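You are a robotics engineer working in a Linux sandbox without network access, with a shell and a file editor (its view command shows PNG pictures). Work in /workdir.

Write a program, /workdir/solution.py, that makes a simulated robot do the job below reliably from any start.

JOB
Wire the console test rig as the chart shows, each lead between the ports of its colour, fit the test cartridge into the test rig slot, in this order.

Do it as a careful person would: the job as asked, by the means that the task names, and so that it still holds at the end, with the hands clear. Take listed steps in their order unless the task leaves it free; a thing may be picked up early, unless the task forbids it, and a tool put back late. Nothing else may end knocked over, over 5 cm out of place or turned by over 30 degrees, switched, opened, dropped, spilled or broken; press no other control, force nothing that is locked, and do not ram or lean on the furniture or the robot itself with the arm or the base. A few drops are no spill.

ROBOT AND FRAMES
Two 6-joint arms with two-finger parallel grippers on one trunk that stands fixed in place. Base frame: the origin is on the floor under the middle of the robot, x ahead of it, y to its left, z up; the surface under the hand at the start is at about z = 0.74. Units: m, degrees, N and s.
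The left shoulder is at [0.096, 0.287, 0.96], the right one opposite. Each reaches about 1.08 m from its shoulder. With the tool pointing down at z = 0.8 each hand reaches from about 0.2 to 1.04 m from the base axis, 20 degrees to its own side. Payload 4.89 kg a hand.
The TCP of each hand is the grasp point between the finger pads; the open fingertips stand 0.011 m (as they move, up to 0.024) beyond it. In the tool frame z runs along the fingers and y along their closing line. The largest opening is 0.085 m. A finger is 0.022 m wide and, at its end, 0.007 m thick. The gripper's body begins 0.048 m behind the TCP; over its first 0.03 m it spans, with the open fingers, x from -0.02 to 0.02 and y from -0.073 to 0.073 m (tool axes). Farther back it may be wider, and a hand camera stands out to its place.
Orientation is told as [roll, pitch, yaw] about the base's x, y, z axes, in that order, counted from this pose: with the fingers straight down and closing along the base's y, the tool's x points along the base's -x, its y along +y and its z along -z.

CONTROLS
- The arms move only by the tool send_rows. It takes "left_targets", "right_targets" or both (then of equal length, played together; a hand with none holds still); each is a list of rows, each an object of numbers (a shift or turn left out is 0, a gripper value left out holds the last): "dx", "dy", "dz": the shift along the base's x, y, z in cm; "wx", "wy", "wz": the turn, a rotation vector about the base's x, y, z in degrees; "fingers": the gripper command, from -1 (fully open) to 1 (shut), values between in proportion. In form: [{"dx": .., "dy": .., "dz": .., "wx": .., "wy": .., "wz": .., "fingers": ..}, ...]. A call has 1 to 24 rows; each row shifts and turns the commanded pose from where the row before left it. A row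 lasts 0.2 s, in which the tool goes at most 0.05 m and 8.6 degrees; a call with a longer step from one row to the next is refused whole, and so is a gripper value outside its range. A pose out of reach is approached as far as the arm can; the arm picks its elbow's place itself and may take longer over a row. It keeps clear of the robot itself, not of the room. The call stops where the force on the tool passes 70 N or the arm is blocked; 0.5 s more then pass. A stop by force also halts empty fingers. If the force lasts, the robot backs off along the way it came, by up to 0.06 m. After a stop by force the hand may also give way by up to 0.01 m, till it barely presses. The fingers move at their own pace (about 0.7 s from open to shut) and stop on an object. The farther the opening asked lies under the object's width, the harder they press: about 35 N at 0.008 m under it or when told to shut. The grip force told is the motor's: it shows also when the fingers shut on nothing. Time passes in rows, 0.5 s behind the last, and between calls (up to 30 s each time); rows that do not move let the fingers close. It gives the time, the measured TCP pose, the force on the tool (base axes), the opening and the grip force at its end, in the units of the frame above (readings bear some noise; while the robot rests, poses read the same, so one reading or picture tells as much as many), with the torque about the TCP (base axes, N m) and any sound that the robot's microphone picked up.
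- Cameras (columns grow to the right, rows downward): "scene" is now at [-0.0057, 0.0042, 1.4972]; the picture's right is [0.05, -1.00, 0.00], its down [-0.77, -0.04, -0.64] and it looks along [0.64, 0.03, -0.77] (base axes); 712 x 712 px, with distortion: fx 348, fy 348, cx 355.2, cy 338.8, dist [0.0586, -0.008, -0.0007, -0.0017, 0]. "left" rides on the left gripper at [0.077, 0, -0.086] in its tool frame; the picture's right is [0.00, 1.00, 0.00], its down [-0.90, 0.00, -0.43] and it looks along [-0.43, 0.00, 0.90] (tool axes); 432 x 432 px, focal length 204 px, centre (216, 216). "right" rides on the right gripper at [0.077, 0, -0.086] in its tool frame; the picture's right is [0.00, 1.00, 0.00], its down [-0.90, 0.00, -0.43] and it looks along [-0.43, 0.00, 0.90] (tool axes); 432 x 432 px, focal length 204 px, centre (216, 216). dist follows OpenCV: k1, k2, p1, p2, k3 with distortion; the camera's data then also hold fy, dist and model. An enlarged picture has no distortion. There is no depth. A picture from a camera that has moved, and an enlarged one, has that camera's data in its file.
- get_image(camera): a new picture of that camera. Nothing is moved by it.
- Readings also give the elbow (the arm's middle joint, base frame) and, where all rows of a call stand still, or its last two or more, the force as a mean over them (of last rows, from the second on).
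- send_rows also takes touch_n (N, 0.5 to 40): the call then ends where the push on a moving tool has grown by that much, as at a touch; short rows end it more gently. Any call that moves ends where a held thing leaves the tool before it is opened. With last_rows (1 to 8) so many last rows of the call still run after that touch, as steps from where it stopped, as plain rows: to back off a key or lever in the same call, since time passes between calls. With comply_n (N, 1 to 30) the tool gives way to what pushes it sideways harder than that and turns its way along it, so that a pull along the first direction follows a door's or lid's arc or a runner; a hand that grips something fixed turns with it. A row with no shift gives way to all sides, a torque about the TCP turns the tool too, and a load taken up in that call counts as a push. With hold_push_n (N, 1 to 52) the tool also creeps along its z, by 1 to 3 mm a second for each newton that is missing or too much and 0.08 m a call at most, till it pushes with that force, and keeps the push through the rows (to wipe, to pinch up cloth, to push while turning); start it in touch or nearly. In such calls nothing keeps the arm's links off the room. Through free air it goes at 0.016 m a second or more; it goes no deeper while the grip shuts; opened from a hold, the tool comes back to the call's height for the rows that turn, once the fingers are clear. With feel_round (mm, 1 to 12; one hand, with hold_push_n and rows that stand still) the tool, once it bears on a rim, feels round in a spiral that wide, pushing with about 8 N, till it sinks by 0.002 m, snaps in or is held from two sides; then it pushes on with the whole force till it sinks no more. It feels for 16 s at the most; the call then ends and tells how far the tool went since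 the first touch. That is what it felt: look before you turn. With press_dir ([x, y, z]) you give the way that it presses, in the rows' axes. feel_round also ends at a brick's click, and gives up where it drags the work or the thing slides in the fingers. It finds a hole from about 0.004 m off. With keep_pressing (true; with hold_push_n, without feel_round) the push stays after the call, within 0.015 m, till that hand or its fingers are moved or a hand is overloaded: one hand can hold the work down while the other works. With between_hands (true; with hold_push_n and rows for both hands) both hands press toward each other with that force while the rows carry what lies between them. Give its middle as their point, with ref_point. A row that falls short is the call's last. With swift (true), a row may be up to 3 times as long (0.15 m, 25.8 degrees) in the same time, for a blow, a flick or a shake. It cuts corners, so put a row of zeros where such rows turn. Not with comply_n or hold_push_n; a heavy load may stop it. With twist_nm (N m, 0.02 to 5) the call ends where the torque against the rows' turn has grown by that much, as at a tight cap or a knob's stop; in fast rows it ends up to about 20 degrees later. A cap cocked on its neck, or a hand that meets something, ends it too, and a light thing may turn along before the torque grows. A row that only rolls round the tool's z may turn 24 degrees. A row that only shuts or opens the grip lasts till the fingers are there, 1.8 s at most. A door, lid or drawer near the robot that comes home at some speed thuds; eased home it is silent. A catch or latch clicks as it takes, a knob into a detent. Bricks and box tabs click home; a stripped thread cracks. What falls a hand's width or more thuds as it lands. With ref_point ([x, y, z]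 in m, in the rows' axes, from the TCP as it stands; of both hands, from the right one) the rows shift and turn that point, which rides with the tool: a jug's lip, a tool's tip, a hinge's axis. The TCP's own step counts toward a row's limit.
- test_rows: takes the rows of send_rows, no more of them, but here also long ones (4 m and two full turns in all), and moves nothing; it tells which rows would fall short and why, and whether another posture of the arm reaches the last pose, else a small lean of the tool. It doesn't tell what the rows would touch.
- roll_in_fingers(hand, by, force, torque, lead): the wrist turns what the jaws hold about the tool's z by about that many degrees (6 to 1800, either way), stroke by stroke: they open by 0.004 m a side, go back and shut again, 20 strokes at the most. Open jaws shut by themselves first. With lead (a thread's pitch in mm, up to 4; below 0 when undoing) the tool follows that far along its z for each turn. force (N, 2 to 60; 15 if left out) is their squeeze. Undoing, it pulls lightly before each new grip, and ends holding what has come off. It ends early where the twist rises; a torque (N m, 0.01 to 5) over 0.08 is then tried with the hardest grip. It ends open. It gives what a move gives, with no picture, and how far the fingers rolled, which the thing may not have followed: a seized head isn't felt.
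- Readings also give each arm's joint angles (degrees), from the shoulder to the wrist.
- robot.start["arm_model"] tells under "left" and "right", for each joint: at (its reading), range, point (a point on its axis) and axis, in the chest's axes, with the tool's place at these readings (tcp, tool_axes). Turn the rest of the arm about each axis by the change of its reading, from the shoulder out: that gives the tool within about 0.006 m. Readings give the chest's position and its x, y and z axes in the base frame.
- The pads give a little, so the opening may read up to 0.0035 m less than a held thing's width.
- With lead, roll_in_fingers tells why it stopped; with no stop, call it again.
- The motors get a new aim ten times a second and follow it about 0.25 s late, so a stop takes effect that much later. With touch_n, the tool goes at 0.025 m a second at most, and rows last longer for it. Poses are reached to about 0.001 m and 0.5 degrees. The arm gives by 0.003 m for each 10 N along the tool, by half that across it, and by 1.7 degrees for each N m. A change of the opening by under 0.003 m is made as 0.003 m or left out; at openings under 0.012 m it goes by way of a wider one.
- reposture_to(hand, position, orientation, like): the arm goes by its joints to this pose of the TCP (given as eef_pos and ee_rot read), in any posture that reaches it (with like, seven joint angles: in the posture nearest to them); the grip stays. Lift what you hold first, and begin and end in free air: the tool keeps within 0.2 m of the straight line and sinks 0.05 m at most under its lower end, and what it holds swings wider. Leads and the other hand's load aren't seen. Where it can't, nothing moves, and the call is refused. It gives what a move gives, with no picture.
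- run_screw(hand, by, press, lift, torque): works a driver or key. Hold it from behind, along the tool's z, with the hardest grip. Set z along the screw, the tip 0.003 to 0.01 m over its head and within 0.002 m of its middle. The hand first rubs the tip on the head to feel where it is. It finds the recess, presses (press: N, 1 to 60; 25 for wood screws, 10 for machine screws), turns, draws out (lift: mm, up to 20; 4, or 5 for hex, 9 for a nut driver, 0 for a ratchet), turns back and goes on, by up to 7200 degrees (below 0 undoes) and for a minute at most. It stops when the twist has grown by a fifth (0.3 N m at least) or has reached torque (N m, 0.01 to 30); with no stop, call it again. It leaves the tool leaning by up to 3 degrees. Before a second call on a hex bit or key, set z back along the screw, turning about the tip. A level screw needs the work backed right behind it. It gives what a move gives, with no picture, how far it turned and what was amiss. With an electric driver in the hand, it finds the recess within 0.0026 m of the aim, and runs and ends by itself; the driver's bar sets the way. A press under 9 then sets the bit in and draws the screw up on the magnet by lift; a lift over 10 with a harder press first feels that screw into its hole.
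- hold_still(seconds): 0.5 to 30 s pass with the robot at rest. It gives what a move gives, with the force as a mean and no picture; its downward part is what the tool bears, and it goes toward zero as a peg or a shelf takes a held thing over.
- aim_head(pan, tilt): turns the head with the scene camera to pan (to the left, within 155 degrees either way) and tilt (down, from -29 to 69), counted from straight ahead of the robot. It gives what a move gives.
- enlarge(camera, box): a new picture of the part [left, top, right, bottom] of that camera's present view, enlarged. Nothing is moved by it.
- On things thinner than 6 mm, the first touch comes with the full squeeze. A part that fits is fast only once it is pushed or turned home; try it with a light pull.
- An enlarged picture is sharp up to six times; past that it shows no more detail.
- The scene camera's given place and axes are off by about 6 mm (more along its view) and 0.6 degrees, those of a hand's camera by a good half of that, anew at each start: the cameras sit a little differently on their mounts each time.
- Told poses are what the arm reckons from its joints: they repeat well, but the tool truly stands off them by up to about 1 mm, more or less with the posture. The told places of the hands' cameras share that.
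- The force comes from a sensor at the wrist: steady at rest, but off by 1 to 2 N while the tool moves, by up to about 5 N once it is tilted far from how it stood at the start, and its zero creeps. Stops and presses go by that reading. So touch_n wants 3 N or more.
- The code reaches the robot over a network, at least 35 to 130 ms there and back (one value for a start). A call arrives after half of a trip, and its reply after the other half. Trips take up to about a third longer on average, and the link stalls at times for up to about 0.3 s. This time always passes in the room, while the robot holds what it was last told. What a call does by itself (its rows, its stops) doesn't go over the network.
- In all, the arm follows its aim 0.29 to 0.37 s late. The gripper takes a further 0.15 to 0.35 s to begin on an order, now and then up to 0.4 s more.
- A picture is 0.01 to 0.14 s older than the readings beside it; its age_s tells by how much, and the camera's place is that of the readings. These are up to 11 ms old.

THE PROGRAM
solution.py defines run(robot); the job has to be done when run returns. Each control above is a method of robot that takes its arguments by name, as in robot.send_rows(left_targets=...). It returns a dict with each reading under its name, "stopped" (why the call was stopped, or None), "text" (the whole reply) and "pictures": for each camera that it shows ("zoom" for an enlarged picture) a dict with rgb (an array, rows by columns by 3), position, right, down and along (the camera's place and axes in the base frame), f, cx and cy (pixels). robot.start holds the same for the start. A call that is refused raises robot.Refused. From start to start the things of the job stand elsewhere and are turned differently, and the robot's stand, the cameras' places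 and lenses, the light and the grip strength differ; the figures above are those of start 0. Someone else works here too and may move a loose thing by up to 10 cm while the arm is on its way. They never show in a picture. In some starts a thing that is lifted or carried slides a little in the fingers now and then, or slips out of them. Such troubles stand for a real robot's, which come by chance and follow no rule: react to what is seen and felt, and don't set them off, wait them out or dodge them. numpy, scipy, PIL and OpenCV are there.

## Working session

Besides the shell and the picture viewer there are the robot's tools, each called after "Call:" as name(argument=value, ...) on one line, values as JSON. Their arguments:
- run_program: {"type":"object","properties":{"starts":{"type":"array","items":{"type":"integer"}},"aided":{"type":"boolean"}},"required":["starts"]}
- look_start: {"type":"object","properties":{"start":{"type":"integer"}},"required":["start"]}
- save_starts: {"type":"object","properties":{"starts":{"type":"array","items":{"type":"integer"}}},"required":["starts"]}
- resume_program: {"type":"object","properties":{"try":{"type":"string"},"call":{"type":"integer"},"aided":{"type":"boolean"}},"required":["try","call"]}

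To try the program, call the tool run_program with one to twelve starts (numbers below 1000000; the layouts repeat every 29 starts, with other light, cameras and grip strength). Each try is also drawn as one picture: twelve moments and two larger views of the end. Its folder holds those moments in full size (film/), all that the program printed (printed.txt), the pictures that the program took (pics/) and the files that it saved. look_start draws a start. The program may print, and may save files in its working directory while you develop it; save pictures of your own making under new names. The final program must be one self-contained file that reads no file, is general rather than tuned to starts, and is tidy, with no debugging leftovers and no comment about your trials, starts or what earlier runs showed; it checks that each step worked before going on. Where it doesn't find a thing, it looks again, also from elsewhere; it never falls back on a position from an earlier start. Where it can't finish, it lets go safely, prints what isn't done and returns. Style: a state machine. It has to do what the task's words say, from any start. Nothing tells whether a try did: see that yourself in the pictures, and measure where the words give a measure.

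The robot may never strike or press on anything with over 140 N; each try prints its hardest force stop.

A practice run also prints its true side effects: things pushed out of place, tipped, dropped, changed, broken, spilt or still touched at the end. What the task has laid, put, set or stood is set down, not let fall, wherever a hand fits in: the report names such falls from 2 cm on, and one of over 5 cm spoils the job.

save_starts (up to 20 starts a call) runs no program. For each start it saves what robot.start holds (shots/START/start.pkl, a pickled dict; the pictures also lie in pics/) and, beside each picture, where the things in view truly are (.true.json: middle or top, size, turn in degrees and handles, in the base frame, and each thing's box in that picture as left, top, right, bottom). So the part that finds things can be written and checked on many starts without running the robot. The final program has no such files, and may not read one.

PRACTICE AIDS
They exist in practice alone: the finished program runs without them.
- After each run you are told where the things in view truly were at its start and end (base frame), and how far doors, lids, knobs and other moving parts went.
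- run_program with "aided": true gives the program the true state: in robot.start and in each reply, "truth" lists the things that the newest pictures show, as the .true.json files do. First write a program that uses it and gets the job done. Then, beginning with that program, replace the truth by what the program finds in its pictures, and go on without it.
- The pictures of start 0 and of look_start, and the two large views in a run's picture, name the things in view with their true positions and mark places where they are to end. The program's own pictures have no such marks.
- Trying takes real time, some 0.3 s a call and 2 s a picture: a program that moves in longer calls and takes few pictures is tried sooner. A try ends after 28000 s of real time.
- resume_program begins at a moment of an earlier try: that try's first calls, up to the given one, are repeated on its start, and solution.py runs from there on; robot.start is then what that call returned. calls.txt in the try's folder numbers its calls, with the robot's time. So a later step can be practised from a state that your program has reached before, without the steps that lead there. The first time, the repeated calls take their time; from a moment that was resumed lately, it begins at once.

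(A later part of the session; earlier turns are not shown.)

Call:
run_program(starts=[296,297,298,300,301,302,303,305,307,308,309,310])

```text
start 296: the program ran to its end; ended at 519 s after 291 calls; force stops 0; side effects: none; picture: runs/022_start296/film.png
truly, at the start (base frame, m): patch lead middle [0.49, 0.317, 0.743]; power plug middle [0.56, 0.382, 0.746], turned -60.0 degrees; power plug middle [0.581, 0.346, 0.746], turned -60.0 degrees; patch lead middle [0.415, 0.434, 0.743]; phono plug middle [0.504, 0.466, 0.746], turned -83.0 degrees; phono plug middle [0.509, 0.425, 0.746], turned -83.0 degrees; patch lead middle [0.78, 0.326, 0.743]; phono plug middle [0.874, 0.34, 0.746], turned -94.0 degrees; phono plug middle [0.871, 0.299, 0.746], turned -94.0 degrees; patch lead middle [0.557, -0.647, 0.743]; phono plug middle [0.633, -0.642, 0.746], turned -71.0 degrees; phono plug middle [0.647, -0.681, 0.746], turned -71.0 degrees; patch lead middle [0.413, -0.657, 0.742]; monitor plug middle [0.51, -0.652, 0.746], turned -99.0 degrees; monitor plug middle [0.504, -0.694, 0.746], turned -99.0 degrees; test cartridge middle [0.647, 0.269, 0.785], turned -3.0 degrees
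truly, at the end (base frame, m): patch lead middle [0.509, 0.135, 0.762]; power plug middle [0.6, 0.176, 0.784], turned -93.0 degrees; power plug middle [0.595, 0.085, 0.783], turned -93.0 degrees; patch lead middle [0.504, -0.148, 0.764]; phono plug middle [0.587, -0.066, 0.784], turned -92.0 degrees; phono plug middle [0.579, -0.238, 0.784], turned -94.0 degrees; patch lead middle [0.507, -0.058, 0.771]; phono plug middle [0.592, 0.024, 0.784], turned -92.0 degrees; phono plug middle [0.583, -0.148, 0.784], turned -93.0 degrees; patch lead middle [0.511, -0.104, 0.776]; phono plug middle [0.581, -0.193, 0.784], turned -93.0 degrees; phono plug middle [0.589, -0.02, 0.783], turned 89.0 degrees; patch lead middle [0.487, -0.344, 0.763]; monitor plug middle [0.579, -0.292, 0.784], turned -93.0 degrees; monitor plug middle [0.573, -0.405, 0.784], turned -93.0 degrees; test cartridge middle [0.66, 0.006, 0.847], turned -93.0 degrees
Done: the rig is wired and the cartridge is fitted.

start 297: the program ran to its end; ended at 513 s after 282 calls; force stops 0; side effects: none; picture: runs/022_start297/film.png
truly, at the start (base frame, m): patch lead middle [0.563, 0.428, 0.743]; power plug middle [0.658, 0.441, 0.746], turned -95.0 degrees; power plug middle [0.654, 0.399, 0.746], turned -95.0 degrees; patch lead middle [0.556, 0.501, 0.743]; phono plug middle [0.648, 0.522, 0.746], turned -90.0 degrees; phono plug middle [0.648, 0.48, 0.746], turned -90.0 degrees; patch lead middle [0.796, 0.46, 0.743]; phono plug middle [0.886, 0.489, 0.746], turned -85.0 degrees; phono plug middle [0.89, 0.447, 0.746], turned -85.0 degrees; patch lead middle [0.542, -0.559, 0.745]; phono plug middle [0.635, -0.538, 0.746], turned -88.0 degrees; phono plug middle [0.636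, -0.571, 0.746], turned -90.0 degrees; patch lead middle [0.615, -0.58, 0.743]; monitor plug middle [0.713, -0.573, 0.746], turned -98.0 degrees; monitor plug middle [0.706, -0.614, 0.746], turned -97.0 degrees; test cartridge middle [0.711, 0.318, 0.785], turned -1.0 degrees
truly, at the end (base frame, m): patch lead middle [0.576, 0.18, 0.763]; power plug middle [0.665, 0.224, 0.784], turned -91.0 degrees; power plug middle [0.663, 0.132, 0.784], turned -92.0 degrees; patch lead middle [0.593, -0.103, 0.77]; phono plug middle [0.656, -0.191, 0.784], turned -93.0 degrees; phono plug middle [0.66, -0.019, 0.784], turned -90.0 degrees; patch lead middle [0.581, -0.014, 0.763]; phono plug middle [0.662, 0.071, 0.784], turned -90.0 degrees; phono plug middle [0.658, -0.101, 0.784], turned -92.0 degrees; patch lead middle [0.6, -0.049, 0.765]; phono plug middle [0.657, -0.146, 0.784], turned -92.0 degrees; phono plug middle [0.661, 0.027, 0.784], turned -92.0 degrees; patch lead middle [0.567, -0.299, 0.763]; monitor plug middle [0.657, -0.245, 0.784], turned -91.0 degrees; monitor plug middle [0.655, -0.358, 0.784], turned -91.0 degrees; test cartridge middle [0.73, 0.055, 0.847], turned -92.0 degrees
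Done: the rig is wired and the cartridge is fitted.

start 298: the program ran to its end; ended at 687 s after 375 calls; force stops 0; side effects: none; picture: runs/022_start298/film.png
truly, at the start (base frame, m): patch lead middle [0.562, 0.526, 0.743]; power plug middle [0.653, 0.556, 0.746], turned -85.0 degrees; power plug middle [0.657, 0.514, 0.746], turned -85.0 degrees; patch lead middle [0.459, 0.616, 0.742]; phono plug middle [0.554, 0.621, 0.746], turned -100.0 degrees; phono plug middle [0.547, 0.579, 0.746], turned -100.0 degrees; patch lead middle [0.779, 0.518, 0.743]; phono plug middle [0.859, 0.568, 0.746], turned -71.0 degrees; phono plug middle [0.874, 0.529, 0.746], turned -70.0 degrees; patch lead middle [0.686, -0.512, 0.743]; phono plug middle [0.779, -0.49, 0.746], turned -89.0 degrees; phono plug middle [0.779, -0.532, 0.746], turned -89.0 degrees; patch lead middle [0.615, -0.485, 0.745]; monitor plug middle [0.712, -0.471, 0.746], turned -94.0 degrees; monitor plug middle [0.709, -0.513, 0.746], turned -96.0 degrees; test cartridge middle [0.717, 0.424, 0.785], turned -8.0 degrees
truly, at the end (base frame, m): patch lead middle [0.567, 0.303, 0.763]; power plug middle [0.661, 0.336, 0.784], turned -98.0 degrees; power plug middle [0.648, 0.245, 0.784], turned -98.0 degrees; patch lead middle [0.537, 0.022, 0.763]; phono plug middle [0.626, 0.096, 0.784], turned -97.0 degrees; phono plug middle [0.602, -0.074, 0.784], turned -99.0 degrees; patch lead middle [0.546, 0.106, 0.772]; phono plug middle [0.639, 0.185, 0.784], turned -97.0 degrees; phono plug middle [0.615, 0.014, 0.784], turned -98.0 degrees; patch lead middle [0.544, 0.076, 0.774]; phono plug middle [0.608, -0.03, 0.783], turned -98.0 degrees; phono plug middle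 [0.633, 0.141, 0.783], turned 85.0 degrees; patch lead middle [0.5, -0.172, 0.762]; monitor plug middle [0.597, -0.129, 0.784], turned -98.0 degrees; monitor plug middle [0.579, -0.24, 0.784], turned -98.0 degrees; test cartridge middle [0.705, 0.161, 0.847], turned -98.0 degrees
Done: the rig is wired and the cartridge is fitted.

start 300: the program ran to its end; ended at 479 s after 280 calls; force stops 0; side effects: none; picture: runs/022_start300/film.png
truly, at the start (base frame, m): patch lead middle [0.603, 0.562, 0.743]; power plug middle [0.694, 0.596, 0.746], turned -87.0 degrees; power plug middle [0.696, 0.554, 0.746], turned -87.0 degrees; patch lead middle [0.451, 0.624, 0.743]; phono plug middle [0.546, 0.619, 0.746], turned -105.0 degrees; phono plug middle [0.534, 0.579, 0.746], turned -105.0 degrees; patch lead middle [0.76, 0.45, 0.751]; phono plug middle [0.84, 0.498, 0.746], turned -72.0 degrees; phono plug middle [0.853, 0.458, 0.746], turned -72.0 degrees; patch lead middle [0.489, -0.434, 0.743]; phono plug middle [0.583, -0.418, 0.746], turned -93.0 degrees; phono plug middle [0.581, -0.46, 0.746], turned -93.0 degrees; patch lead middle [0.578, -0.505, 0.743]; monitor plug middle [0.675, -0.493, 0.746], turned -95.0 degrees; monitor plug middle [0.672, -0.535, 0.746], turned -95.0 degrees; test cartridge middle [0.659, 0.431, 0.785], turned -4.0 degrees
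truly, at the end (base frame, m): patch lead middle [0.517, 0.296, 0.762]; power plug middle [0.609, 0.34, 0.783], turned -95.0 degrees; power plug middle [0.602, 0.248, 0.784], turned -95.0 degrees; patch lead middle [0.506, 0.018, 0.762]; phono plug middle [0.59, 0.098, 0.784], turned -93.0 degrees; phono plug middle [0.577, -0.074, 0.784], turned -96.0 degrees; patch lead middle [0.511, 0.107, 0.767]; phono plug middle [0.597, 0.188, 0.784], turned -94.0 degrees; phono plug middle [0.584, 0.016, 0.784], turned -95.0 degrees; patch lead middle [0.507, 0.063, 0.763]; phono plug middle [0.594, 0.143, 0.783], turned -93.0 degrees; phono plug middle [0.581, -0.029, 0.783], turned -96.0 degrees; patch lead middle [0.482, -0.172, 0.776]; monitor plug middle [0.567, -0.241, 0.784], turned -95.0 degrees; monitor plug middle [0.576, -0.128, 0.784], turned 86.0 degrees; test cartridge middle [0.665, 0.168, 0.847], turned -95.0 degrees
Done: the rig is wired and the cartridge is fitted.

start 301: the program ran to its end; ended at 495 s after 282 calls; force stops 0; side effects: none; picture: runs/022_start301/film.png
truly, at the start (base frame, m): patch lead middle [0.478, 0.557, 0.745]; power plug middle [0.559, 0.621, 0.746], turned -62.0 degrees; power plug middle [0.573, 0.555, 0.746], turned -75.0 degrees; patch lead middle [0.545, 0.613, 0.743]; phono plug middle [0.638, 0.629, 0.746], turned -94.0 degrees; phono plug middle [0.637, 0.587, 0.746], turned -91.0 degrees; patch lead middle [0.771, 0.463, 0.747]; phono plug middle [0.82, 0.459, 0.746], turned -60.0 degrees; phono plug middle [0.841, 0.423, 0.746], turned -60.0 degrees; patch lead middle [0.454, -0.459, 0.743]; phono plug middle [0.541, -0.418, 0.746], turned -75.0 degrees; phono plug middle [0.549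, -0.458, 0.746], turned -80.0 degrees; patch lead middle [0.465, -0.523, 0.743]; monitor plug middle [0.562, -0.51, 0.746], turned -94.0 degrees; monitor plug middle [0.559, -0.552, 0.746], turned -95.0 degrees; test cartridge middle [0.665, 0.446, 0.785], turned -4.0 degrees
truly, at the end (base frame, m): patch lead middle [0.525, 0.313, 0.762]; power plug middle [0.616, 0.354, 0.784], turned -94.0 degrees; power plug middle [0.611, 0.262, 0.784], turned -94.0 degrees; patch lead middle [0.518, 0.031, 0.762]; phono plug middle [0.601, 0.112, 0.784], turned -93.0 degrees; phono plug middle [0.59, -0.06, 0.784], turned -95.0 degrees; patch lead middle [0.528, 0.13, 0.766]; phono plug middle [0.607, 0.202, 0.784], turned -93.0 degrees; phono plug middle [0.596, 0.029, 0.784], turned -94.0 degrees; patch lead middle [0.566, 0.072, 0.778]; phono plug middle [0.593, -0.016, 0.783], turned -94.0 degrees; phono plug middle [0.604, 0.157, 0.783], turned -97.0 degrees; patch lead middle [0.546, -0.154, 0.762]; monitor plug middle [0.582, -0.227, 0.784], turned -94.0 degrees; monitor plug middle [0.589, -0.115, 0.784], turned -94.0 degrees; test cartridge middle [0.674, 0.183, 0.847], turned -94.0 degrees
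Done: the rig is wired and the cartridge is fitted.

start 302: the program ran to its end; ended at 488 s after 280 calls; force stops 0; side effects: none; picture: runs/022_start302/film.png
truly, at the start (base frame, m): patch lead middle [0.396, 0.481, 0.741]; power plug middle [0.47, 0.542, 0.746], turned -63.0 degrees; power plug middle [0.489, 0.505, 0.746], turned -63.0 degrees; patch lead middle [0.49, 0.599, 0.743]; phono plug middle [0.581, 0.626, 0.746], turned -86.0 degrees; phono plug middle [0.584, 0.584, 0.746], turned -86.0 degrees; patch lead middle [0.803, 0.447, 0.743]; phono plug middle [0.884, 0.497, 0.746], turned -71.0 degrees; phono plug middle [0.898, 0.458, 0.746], turned -71.0 degrees; patch lead middle [0.442, -0.425, 0.743]; phono plug middle [0.536, -0.413, 0.746], turned -95.0 degrees; phono plug middle [0.532, -0.455, 0.746], turned -95.0 degrees; patch lead middle [0.595, -0.471, 0.743]; monitor plug middle [0.691, -0.442, 0.746], turned -96.0 degrees; monitor plug middle [0.687, -0.483, 0.746], turned -96.0 degrees; test cartridge middle [0.651, 0.437, 0.785], turned 1.0 degrees
truly, at the end (base frame, m): patch lead middle [0.521, 0.294, 0.762]; power plug middle [0.609, 0.342, 0.784], turned -89.0 degrees; power plug middle [0.611, 0.25, 0.783], turned -90.0 degrees; patch lead middle [0.535, 0.012, 0.763]; phono plug middle [0.612, 0.099, 0.784], turned -88.0 degrees; phono plug middle [0.615, -0.073, 0.784], turned -91.0 degrees; patch lead middle [0.531, 0.096, 0.774]; phono plug middle [0.611, 0.189, 0.784], turned -88.0 degrees; phono plug middle [0.613, 0.017, 0.784], turned -90.0 degrees; patch lead middle [0.537, 0.067, 0.771]; phono plug middle [0.614, -0.028, 0.784], turned -90.0 degrees; phono plug middle [0.612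, 0.145, 0.784], turned 91.0 degrees; patch lead middle [0.529, -0.176, 0.773]; monitor plug middle [0.619, -0.24, 0.784], turned -90.0 degrees; monitor plug middle [0.618, -0.127, 0.784], turned 91.0 degrees; test cartridge middle [0.68, 0.176, 0.847], turned -89.0 degrees
Done: the rig is wired and the cartridge is fitted.

start 303: the program ran to its end; ended at 136 s after 81 calls; force stops 0; side effects: none; picture: runs/022_start303/film.png
truly, at the start (base frame, m): patch lead middle [0.533, 0.497, 0.743]; power plug middle [0.629, 0.501, 0.746], turned -100.0 degrees; power plug middle [0.622, 0.46, 0.746], turned -100.0 degrees; patch lead middle [0.538, 0.556, 0.743]; phono plug middle [0.631, 0.577, 0.746], turned -90.0 degrees; phono plug middle [0.631, 0.535, 0.746], turned -90.0 degrees; patch lead middle [0.799, 0.466, 0.743]; phono plug middle [0.88, 0.514, 0.746], turned -69.0 degrees; phono plug middle [0.895, 0.475, 0.746], turned -69.0 degrees; patch lead middle [0.566, -0.545, 0.743]; phono plug middle [0.655, -0.509, 0.746], turned -81.0 degrees; phono plug middle [0.661, -0.551, 0.746], turned -81.0 degrees; patch lead middle [0.642, -0.539, 0.744]; monitor plug middle [0.739, -0.514, 0.746], turned -99.0 degrees; monitor plug middle [0.733, -0.556, 0.746], turned -99.0 degrees; test cartridge middle [0.688, 0.391, 0.785], turned 2.0 degrees
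truly, at the end (base frame, m): patch lead middle [0.533, 0.497, 0.743]; power plug middle [0.629, 0.501, 0.746], turned -100.0 degrees; power plug middle [0.622, 0.46, 0.746], turned -100.0 degrees; patch lead middle [0.538, 0.556, 0.743]; phono plug middle [0.631, 0.577, 0.746], turned -90.0 degrees; phono plug middle [0.631, 0.535, 0.746], turned -90.0 degrees; patch lead middle [0.799, 0.466, 0.743]; phono plug middle [0.88, 0.514, 0.746], turned -69.0 degrees; phono plug middle [0.895, 0.475, 0.746], turned -69.0 degrees; patch lead middle [0.608, 0.016, 0.764]; phono plug middle [0.661, -0.075, 0.783], turned -88.0 degrees; phono plug middle [0.655, 0.098, 0.783], turned -87.0 degrees; patch lead middle [0.629, -0.344, 0.745]; monitor plug middle [0.653, -0.439, 0.746], turned 34.0 degrees; monitor plug middle [0.62, -0.428, 0.747], turned -6.0 degrees; test cartridge middle [0.688, 0.391, 0.785], turned 2.0 degrees
Stopped, as no blue plug is in reach. Not done: the blue lead, the red lead, the yellow lead, the black lead, the cartridge.

start 305: the program ran to its end; ended at 498 s after 282 calls; force stops 0; side effects: none; picture: runs/022_start305/film.png
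truly, at the start (base frame, m): patch lead middle [0.611, 0.549, 0.743]; power plug middle [0.707, 0.541, 0.746], turned -108.0 degrees; power plug middle [0.694, 0.501, 0.746], turned -108.0 degrees; patch lead middle [0.614, 0.61, 0.743]; phono plug middle [0.708, 0.625, 0.746], turned -93.0 degrees; phono plug middle [0.706, 0.583, 0.746], turned -93.0 degrees; patch lead middle [0.841, 0.49, 0.743]; phono plug middle [0.929, 0.485, 0.746], turned -93.0 degrees; phono plug middle [0.927, 0.444, 0.746], turned -93.0 degrees; patch lead middle [0.715, -0.48, 0.743]; phono plug middle [0.807, -0.456, 0.746], turned -88.0 degrees; phono plug middle [0.808, -0.498, 0.746], turned -88.0 degrees; patch lead middle [0.509, -0.54, 0.742]; monitor plug middle [0.602, -0.507, 0.746], turned -83.0 degrees; monitor plug middle [0.607, -0.549, 0.746], turned -83.0 degrees; test cartridge middle [0.76, 0.431, 0.785], turned 1.0 degrees
truly, at the end (base frame, m): patch lead middle [0.631, 0.289, 0.762]; power plug middle [0.719, 0.336, 0.784], turned -89.0 degrees; power plug middle [0.72, 0.244, 0.783], turned -89.0 degrees; patch lead middle [0.646, 0.006, 0.762]; phono plug middle [0.722, 0.093, 0.783], turned -88.0 degrees; phono plug middle [0.725, -0.079, 0.784], turned -90.0 degrees; patch lead middle [0.644, 0.101, 0.765]; phono plug middle [0.721, 0.183, 0.784], turned -88.0 degrees; phono plug middle [0.724, 0.011, 0.784], turned -90.0 degrees; patch lead middle [0.678, 0.054, 0.774]; phono plug middle [0.724, -0.034, 0.783], turned -89.0 degrees; phono plug middle [0.721, 0.139, 0.783], turned -91.0 degrees; patch lead middle [0.689, -0.177, 0.766]; monitor plug middle [0.729, -0.246, 0.784], turned -89.0 degrees; monitor plug middle [0.728, -0.133, 0.784], turned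 -89.0 degrees; test cartridge middle [0.79, 0.17, 0.847], turned -89.0 degrees
Done: the rig is wired and the cartridge is fitted.

start 307: the program ran to its end; ended at 525 s after 301 calls; force stops 0; side effects: none; picture: runs/022_start307/film.png
truly, at the start (base frame, m): patch lead middle [0.435, 0.333, 0.743]; power plug middle [0.511, 0.391, 0.746], turned -66.0 degrees; power plug middle [0.529, 0.353, 0.746], turned -66.0 degrees; patch lead middle [0.44, 0.454, 0.743]; phono plug middle [0.533, 0.475, 0.746], turned -90.0 degrees; phono plug middle [0.533, 0.433, 0.746], turned -90.0 degrees; patch lead middle [0.737, 0.31, 0.743]; phono plug middle [0.81, 0.286, 0.746], turned -94.0 degrees; phono plug middle [0.807, 0.244, 0.746], turned -94.0 degrees; patch lead middle [0.403, -0.632, 0.743]; phono plug middle [0.489, -0.591, 0.746], turned -77.0 degrees; phono plug middle [0.499, -0.632, 0.746], turned -77.0 degrees; patch lead middle [0.587, -0.712, 0.743]; monitor plug middle [0.653, -0.639, 0.746], turned -54.0 degrees; monitor plug middle [0.677, -0.674, 0.746], turned -54.0 degrees; test cartridge middle [0.624, 0.283, 0.785], turned 0.0 degrees
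truly, at the end (base frame, m): patch lead middle [0.493, 0.142, 0.762]; power plug middle [0.581, 0.188, 0.783], turned -90.0 degrees; power plug middle [0.581, 0.096, 0.784], turned -90.0 degrees; patch lead middle [0.503, -0.141, 0.762]; phono plug middle [0.581, -0.054, 0.784], turned -89.0 degrees; phono plug middle [0.581, -0.227, 0.784], turned -91.0 degrees; patch lead middle [0.504, -0.043, 0.765]; phono plug middle [0.581, 0.036, 0.784], turned -89.0 degrees; phono plug middle [0.581, -0.137, 0.784], turned -90.0 degrees; patch lead middle [0.541, -0.095, 0.777]; phono plug middle [0.581, -0.182, 0.783], turned -90.0 degrees; phono plug middle [0.581, -0.009, 0.784], turned -92.0 degrees; patch lead middle [0.493, -0.332, 0.779]; monitor plug middle [0.584, -0.394, 0.784], turned -90.0 degrees; monitor plug middle [0.584, -0.281, 0.784], turned 90.0 degrees; test cartridge middle [0.65, 0.021, 0.847], turned -90.0 degrees
Done: the rig is wired and the cartridge is fitted.

start 308: the program ran to its end; ended at 545 s after 292 calls; force stops 0; side effects: none; picture: runs/022_start308/film.png
truly, at the start (base frame, m): patch lead middle [0.607, 0.415, 0.743]; power plug middle [0.694, 0.456, 0.746], turned -77.0 degrees; power plug middle [0.703, 0.415, 0.746], turned -77.0 degrees; patch lead middle [0.674, 0.509, 0.743]; phono plug middle [0.768, 0.527, 0.746], turned -92.0 degrees; phono plug middle [0.766, 0.485, 0.746], turned -92.0 degrees; patch lead middle [0.877, 0.442, 0.743]; phono plug middle [0.967, 0.472, 0.746], turned -84.0 degrees; phono plug middle [0.971, 0.43, 0.746], turned -84.0 degrees; patch lead middle [0.729, -0.588, 0.743]; phono plug middle [0.802, -0.526, 0.746], turned -62.0 degrees; phono plug middle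 [0.821, -0.563, 0.746], turned -62.0 degrees; patch lead middle [0.779, -0.638, 0.743]; monitor plug middle [0.873, -0.613, 0.746], turned -87.0 degrees; monitor plug middle [0.875, -0.655, 0.746], turned -87.0 degrees; test cartridge middle [0.81, 0.346, 0.785], turned 1.0 degrees
truly, at the end (base frame, m): patch lead middle [0.68, 0.202, 0.763]; power plug middle [0.768, 0.25, 0.784], turned -89.0 degrees; power plug middle [0.77, 0.158, 0.784], turned -89.0 degrees; patch lead middle [0.695, -0.08, 0.763]; phono plug middle [0.771, 0.008, 0.784], turned -88.0 degrees; phono plug middle [0.774, -0.165, 0.784], turned -91.0 degrees; patch lead middle [0.691, 0.005, 0.772]; phono plug middle [0.77, 0.098, 0.784], turned -88.0 degrees; phono plug middle [0.773, -0.075, 0.784], turned -89.0 degrees; patch lead middle [0.695, -0.027, 0.775]; phono plug middle [0.773, -0.12, 0.784], turned -90.0 degrees; phono plug middle [0.771, 0.053, 0.783], turned 93.0 degrees; patch lead middle [0.705, -0.262, 0.775]; monitor plug middle [0.779, -0.332, 0.784], turned -89.0 degrees; monitor plug middle [0.777, -0.219, 0.784], turned -90.0 degrees; test cartridge middle [0.839, 0.084, 0.847], turned -89.0 degrees
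Done: the rig is wired and the cartridge is fitted.

start 309: the program ran to its end; ended at 508 s after 282 calls; force stops 0; side effects: none; picture: runs/022_start309/film.png
truly, at the start (base frame, m): patch lead middle [0.609, 0.481, 0.743]; power plug middle [0.701, 0.507, 0.746], turned -87.0 degrees; power plug middle [0.703, 0.465, 0.746], turned -87.0 degrees; patch lead middle [0.507, 0.566, 0.742]; phono plug middle [0.602, 0.572, 0.746], turned -99.0 degrees; phono plug middle [0.596, 0.531, 0.746], turned -98.0 degrees; patch lead middle [0.879, 0.478, 0.743]; phono plug middle [0.97, 0.505, 0.746], turned -86.0 degrees; phono plug middle [0.973, 0.463, 0.746], turned -86.0 degrees; patch lead middle [0.617, -0.54, 0.743]; phono plug middle [0.696, -0.486, 0.746], turned -69.0 degrees; phono plug middle [0.712, -0.525, 0.746], turned -69.0 degrees; patch lead middle [0.716, -0.582, 0.743]; monitor plug middle [0.812, -0.564, 0.746], turned -92.0 degrees; monitor plug middle [0.811, -0.606, 0.746], turned -92.0 degrees; test cartridge middle [0.752, 0.379, 0.785], turned -4.0 degrees
truly, at the end (base frame, m): patch lead middle [0.61, 0.249, 0.762]; power plug middle [0.701, 0.288, 0.783], turned -95.0 degrees; power plug middle [0.694, 0.196, 0.783], turned -94.0 degrees; patch lead middle [0.599, -0.033, 0.762]; phono plug middle [0.683, 0.047, 0.784], turned -94.0 degrees; phono plug middle [0.67, -0.125, 0.784], turned -95.0 degrees; patch lead middle [0.604, 0.056, 0.767]; phono plug middle [0.69, 0.136, 0.784], turned -94.0 degrees; phono plug middle [0.676, -0.036, 0.784], turned -95.0 degrees; patch lead middle [0.634, 0.011, 0.774]; phono plug middle [0.673, -0.081, 0.783], turned -95.0 degrees; phono plug middle [0.686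, 0.092, 0.784], turned -96.0 degrees; patch lead middle [0.573, -0.224, 0.779]; monitor plug middle [0.659, -0.292, 0.784], turned -95.0 degrees; monitor plug middle [0.668, -0.18, 0.784], turned 86.0 degrees; test cartridge middle [0.757, 0.116, 0.847], turned -94.0 degrees
Done: the rig is wired and the cartridge is fitted.

start 310: the program ran to its end; ended at 568 s after 310 calls; force stops 0; side effects: none; picture: runs/022_start310/film.png
truly, at the start (base frame, m): patch lead middle [0.602, 0.442, 0.743]; power plug middle [0.694, 0.436, 0.746], turned -105.0 degrees; power plug middle [0.688, 0.393, 0.746], turned -109.0 degrees; patch lead middle [0.58, 0.535, 0.743]; phono plug middle [0.68, 0.526, 0.746], turned -100.0 degrees; phono plug middle [0.658, 0.494, 0.746], turned -105.0 degrees; patch lead middle [0.825, 0.423, 0.743]; phono plug middle [0.899, 0.483, 0.746], turned -63.0 degrees; phono plug middle [0.918, 0.446, 0.746], turned -63.0 degrees; patch lead middle [0.69, -0.557, 0.743]; phono plug middle [0.784, -0.538, 0.746], turned -91.0 degrees; phono plug middle [0.783, -0.58, 0.746], turned -91.0 degrees; patch lead middle [0.54, -0.631, 0.743]; monitor plug middle [0.636, -0.61, 0.746], turned -90.0 degrees; monitor plug middle [0.636, -0.652, 0.746], turned -90.0 degrees; test cartridge middle [0.767, 0.309, 0.785], turned 0.0 degrees
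truly, at the end (base frame, m): patch lead middle [0.634, 0.168, 0.762]; power plug middle [0.723, 0.214, 0.784], turned -90.0 degrees; power plug middle [0.722, 0.122, 0.783], turned -90.0 degrees; patch lead middle [0.643, -0.115, 0.762]; phono plug middle [0.721, -0.029, 0.784], turned -89.0 degrees; phono plug middle [0.72, -0.201, 0.784], turned -91.0 degrees; patch lead middle [0.641, -0.025, 0.766]; phono plug middle [0.721, 0.061, 0.783], turned -89.0 degrees; phono plug middle [0.721, -0.111, 0.784], turned -91.0 degrees; patch lead middle [0.641, -0.069, 0.763]; phono plug middle [0.721, 0.016, 0.783], turned -89.0 degrees; phono plug middle [0.72, -0.156, 0.784], turned -92.0 degrees; patch lead middle [0.68, -0.296, 0.768]; monitor plug middle [0.721, -0.368, 0.784], turned -91.0 degrees; monitor plug middle [0.722, -0.255, 0.784], turned -90.0 degrees; test cartridge middle [0.79, 0.047, 0.847], turned -90.0 degrees
Done: the rig is wired and the cartridge is fitted.
```

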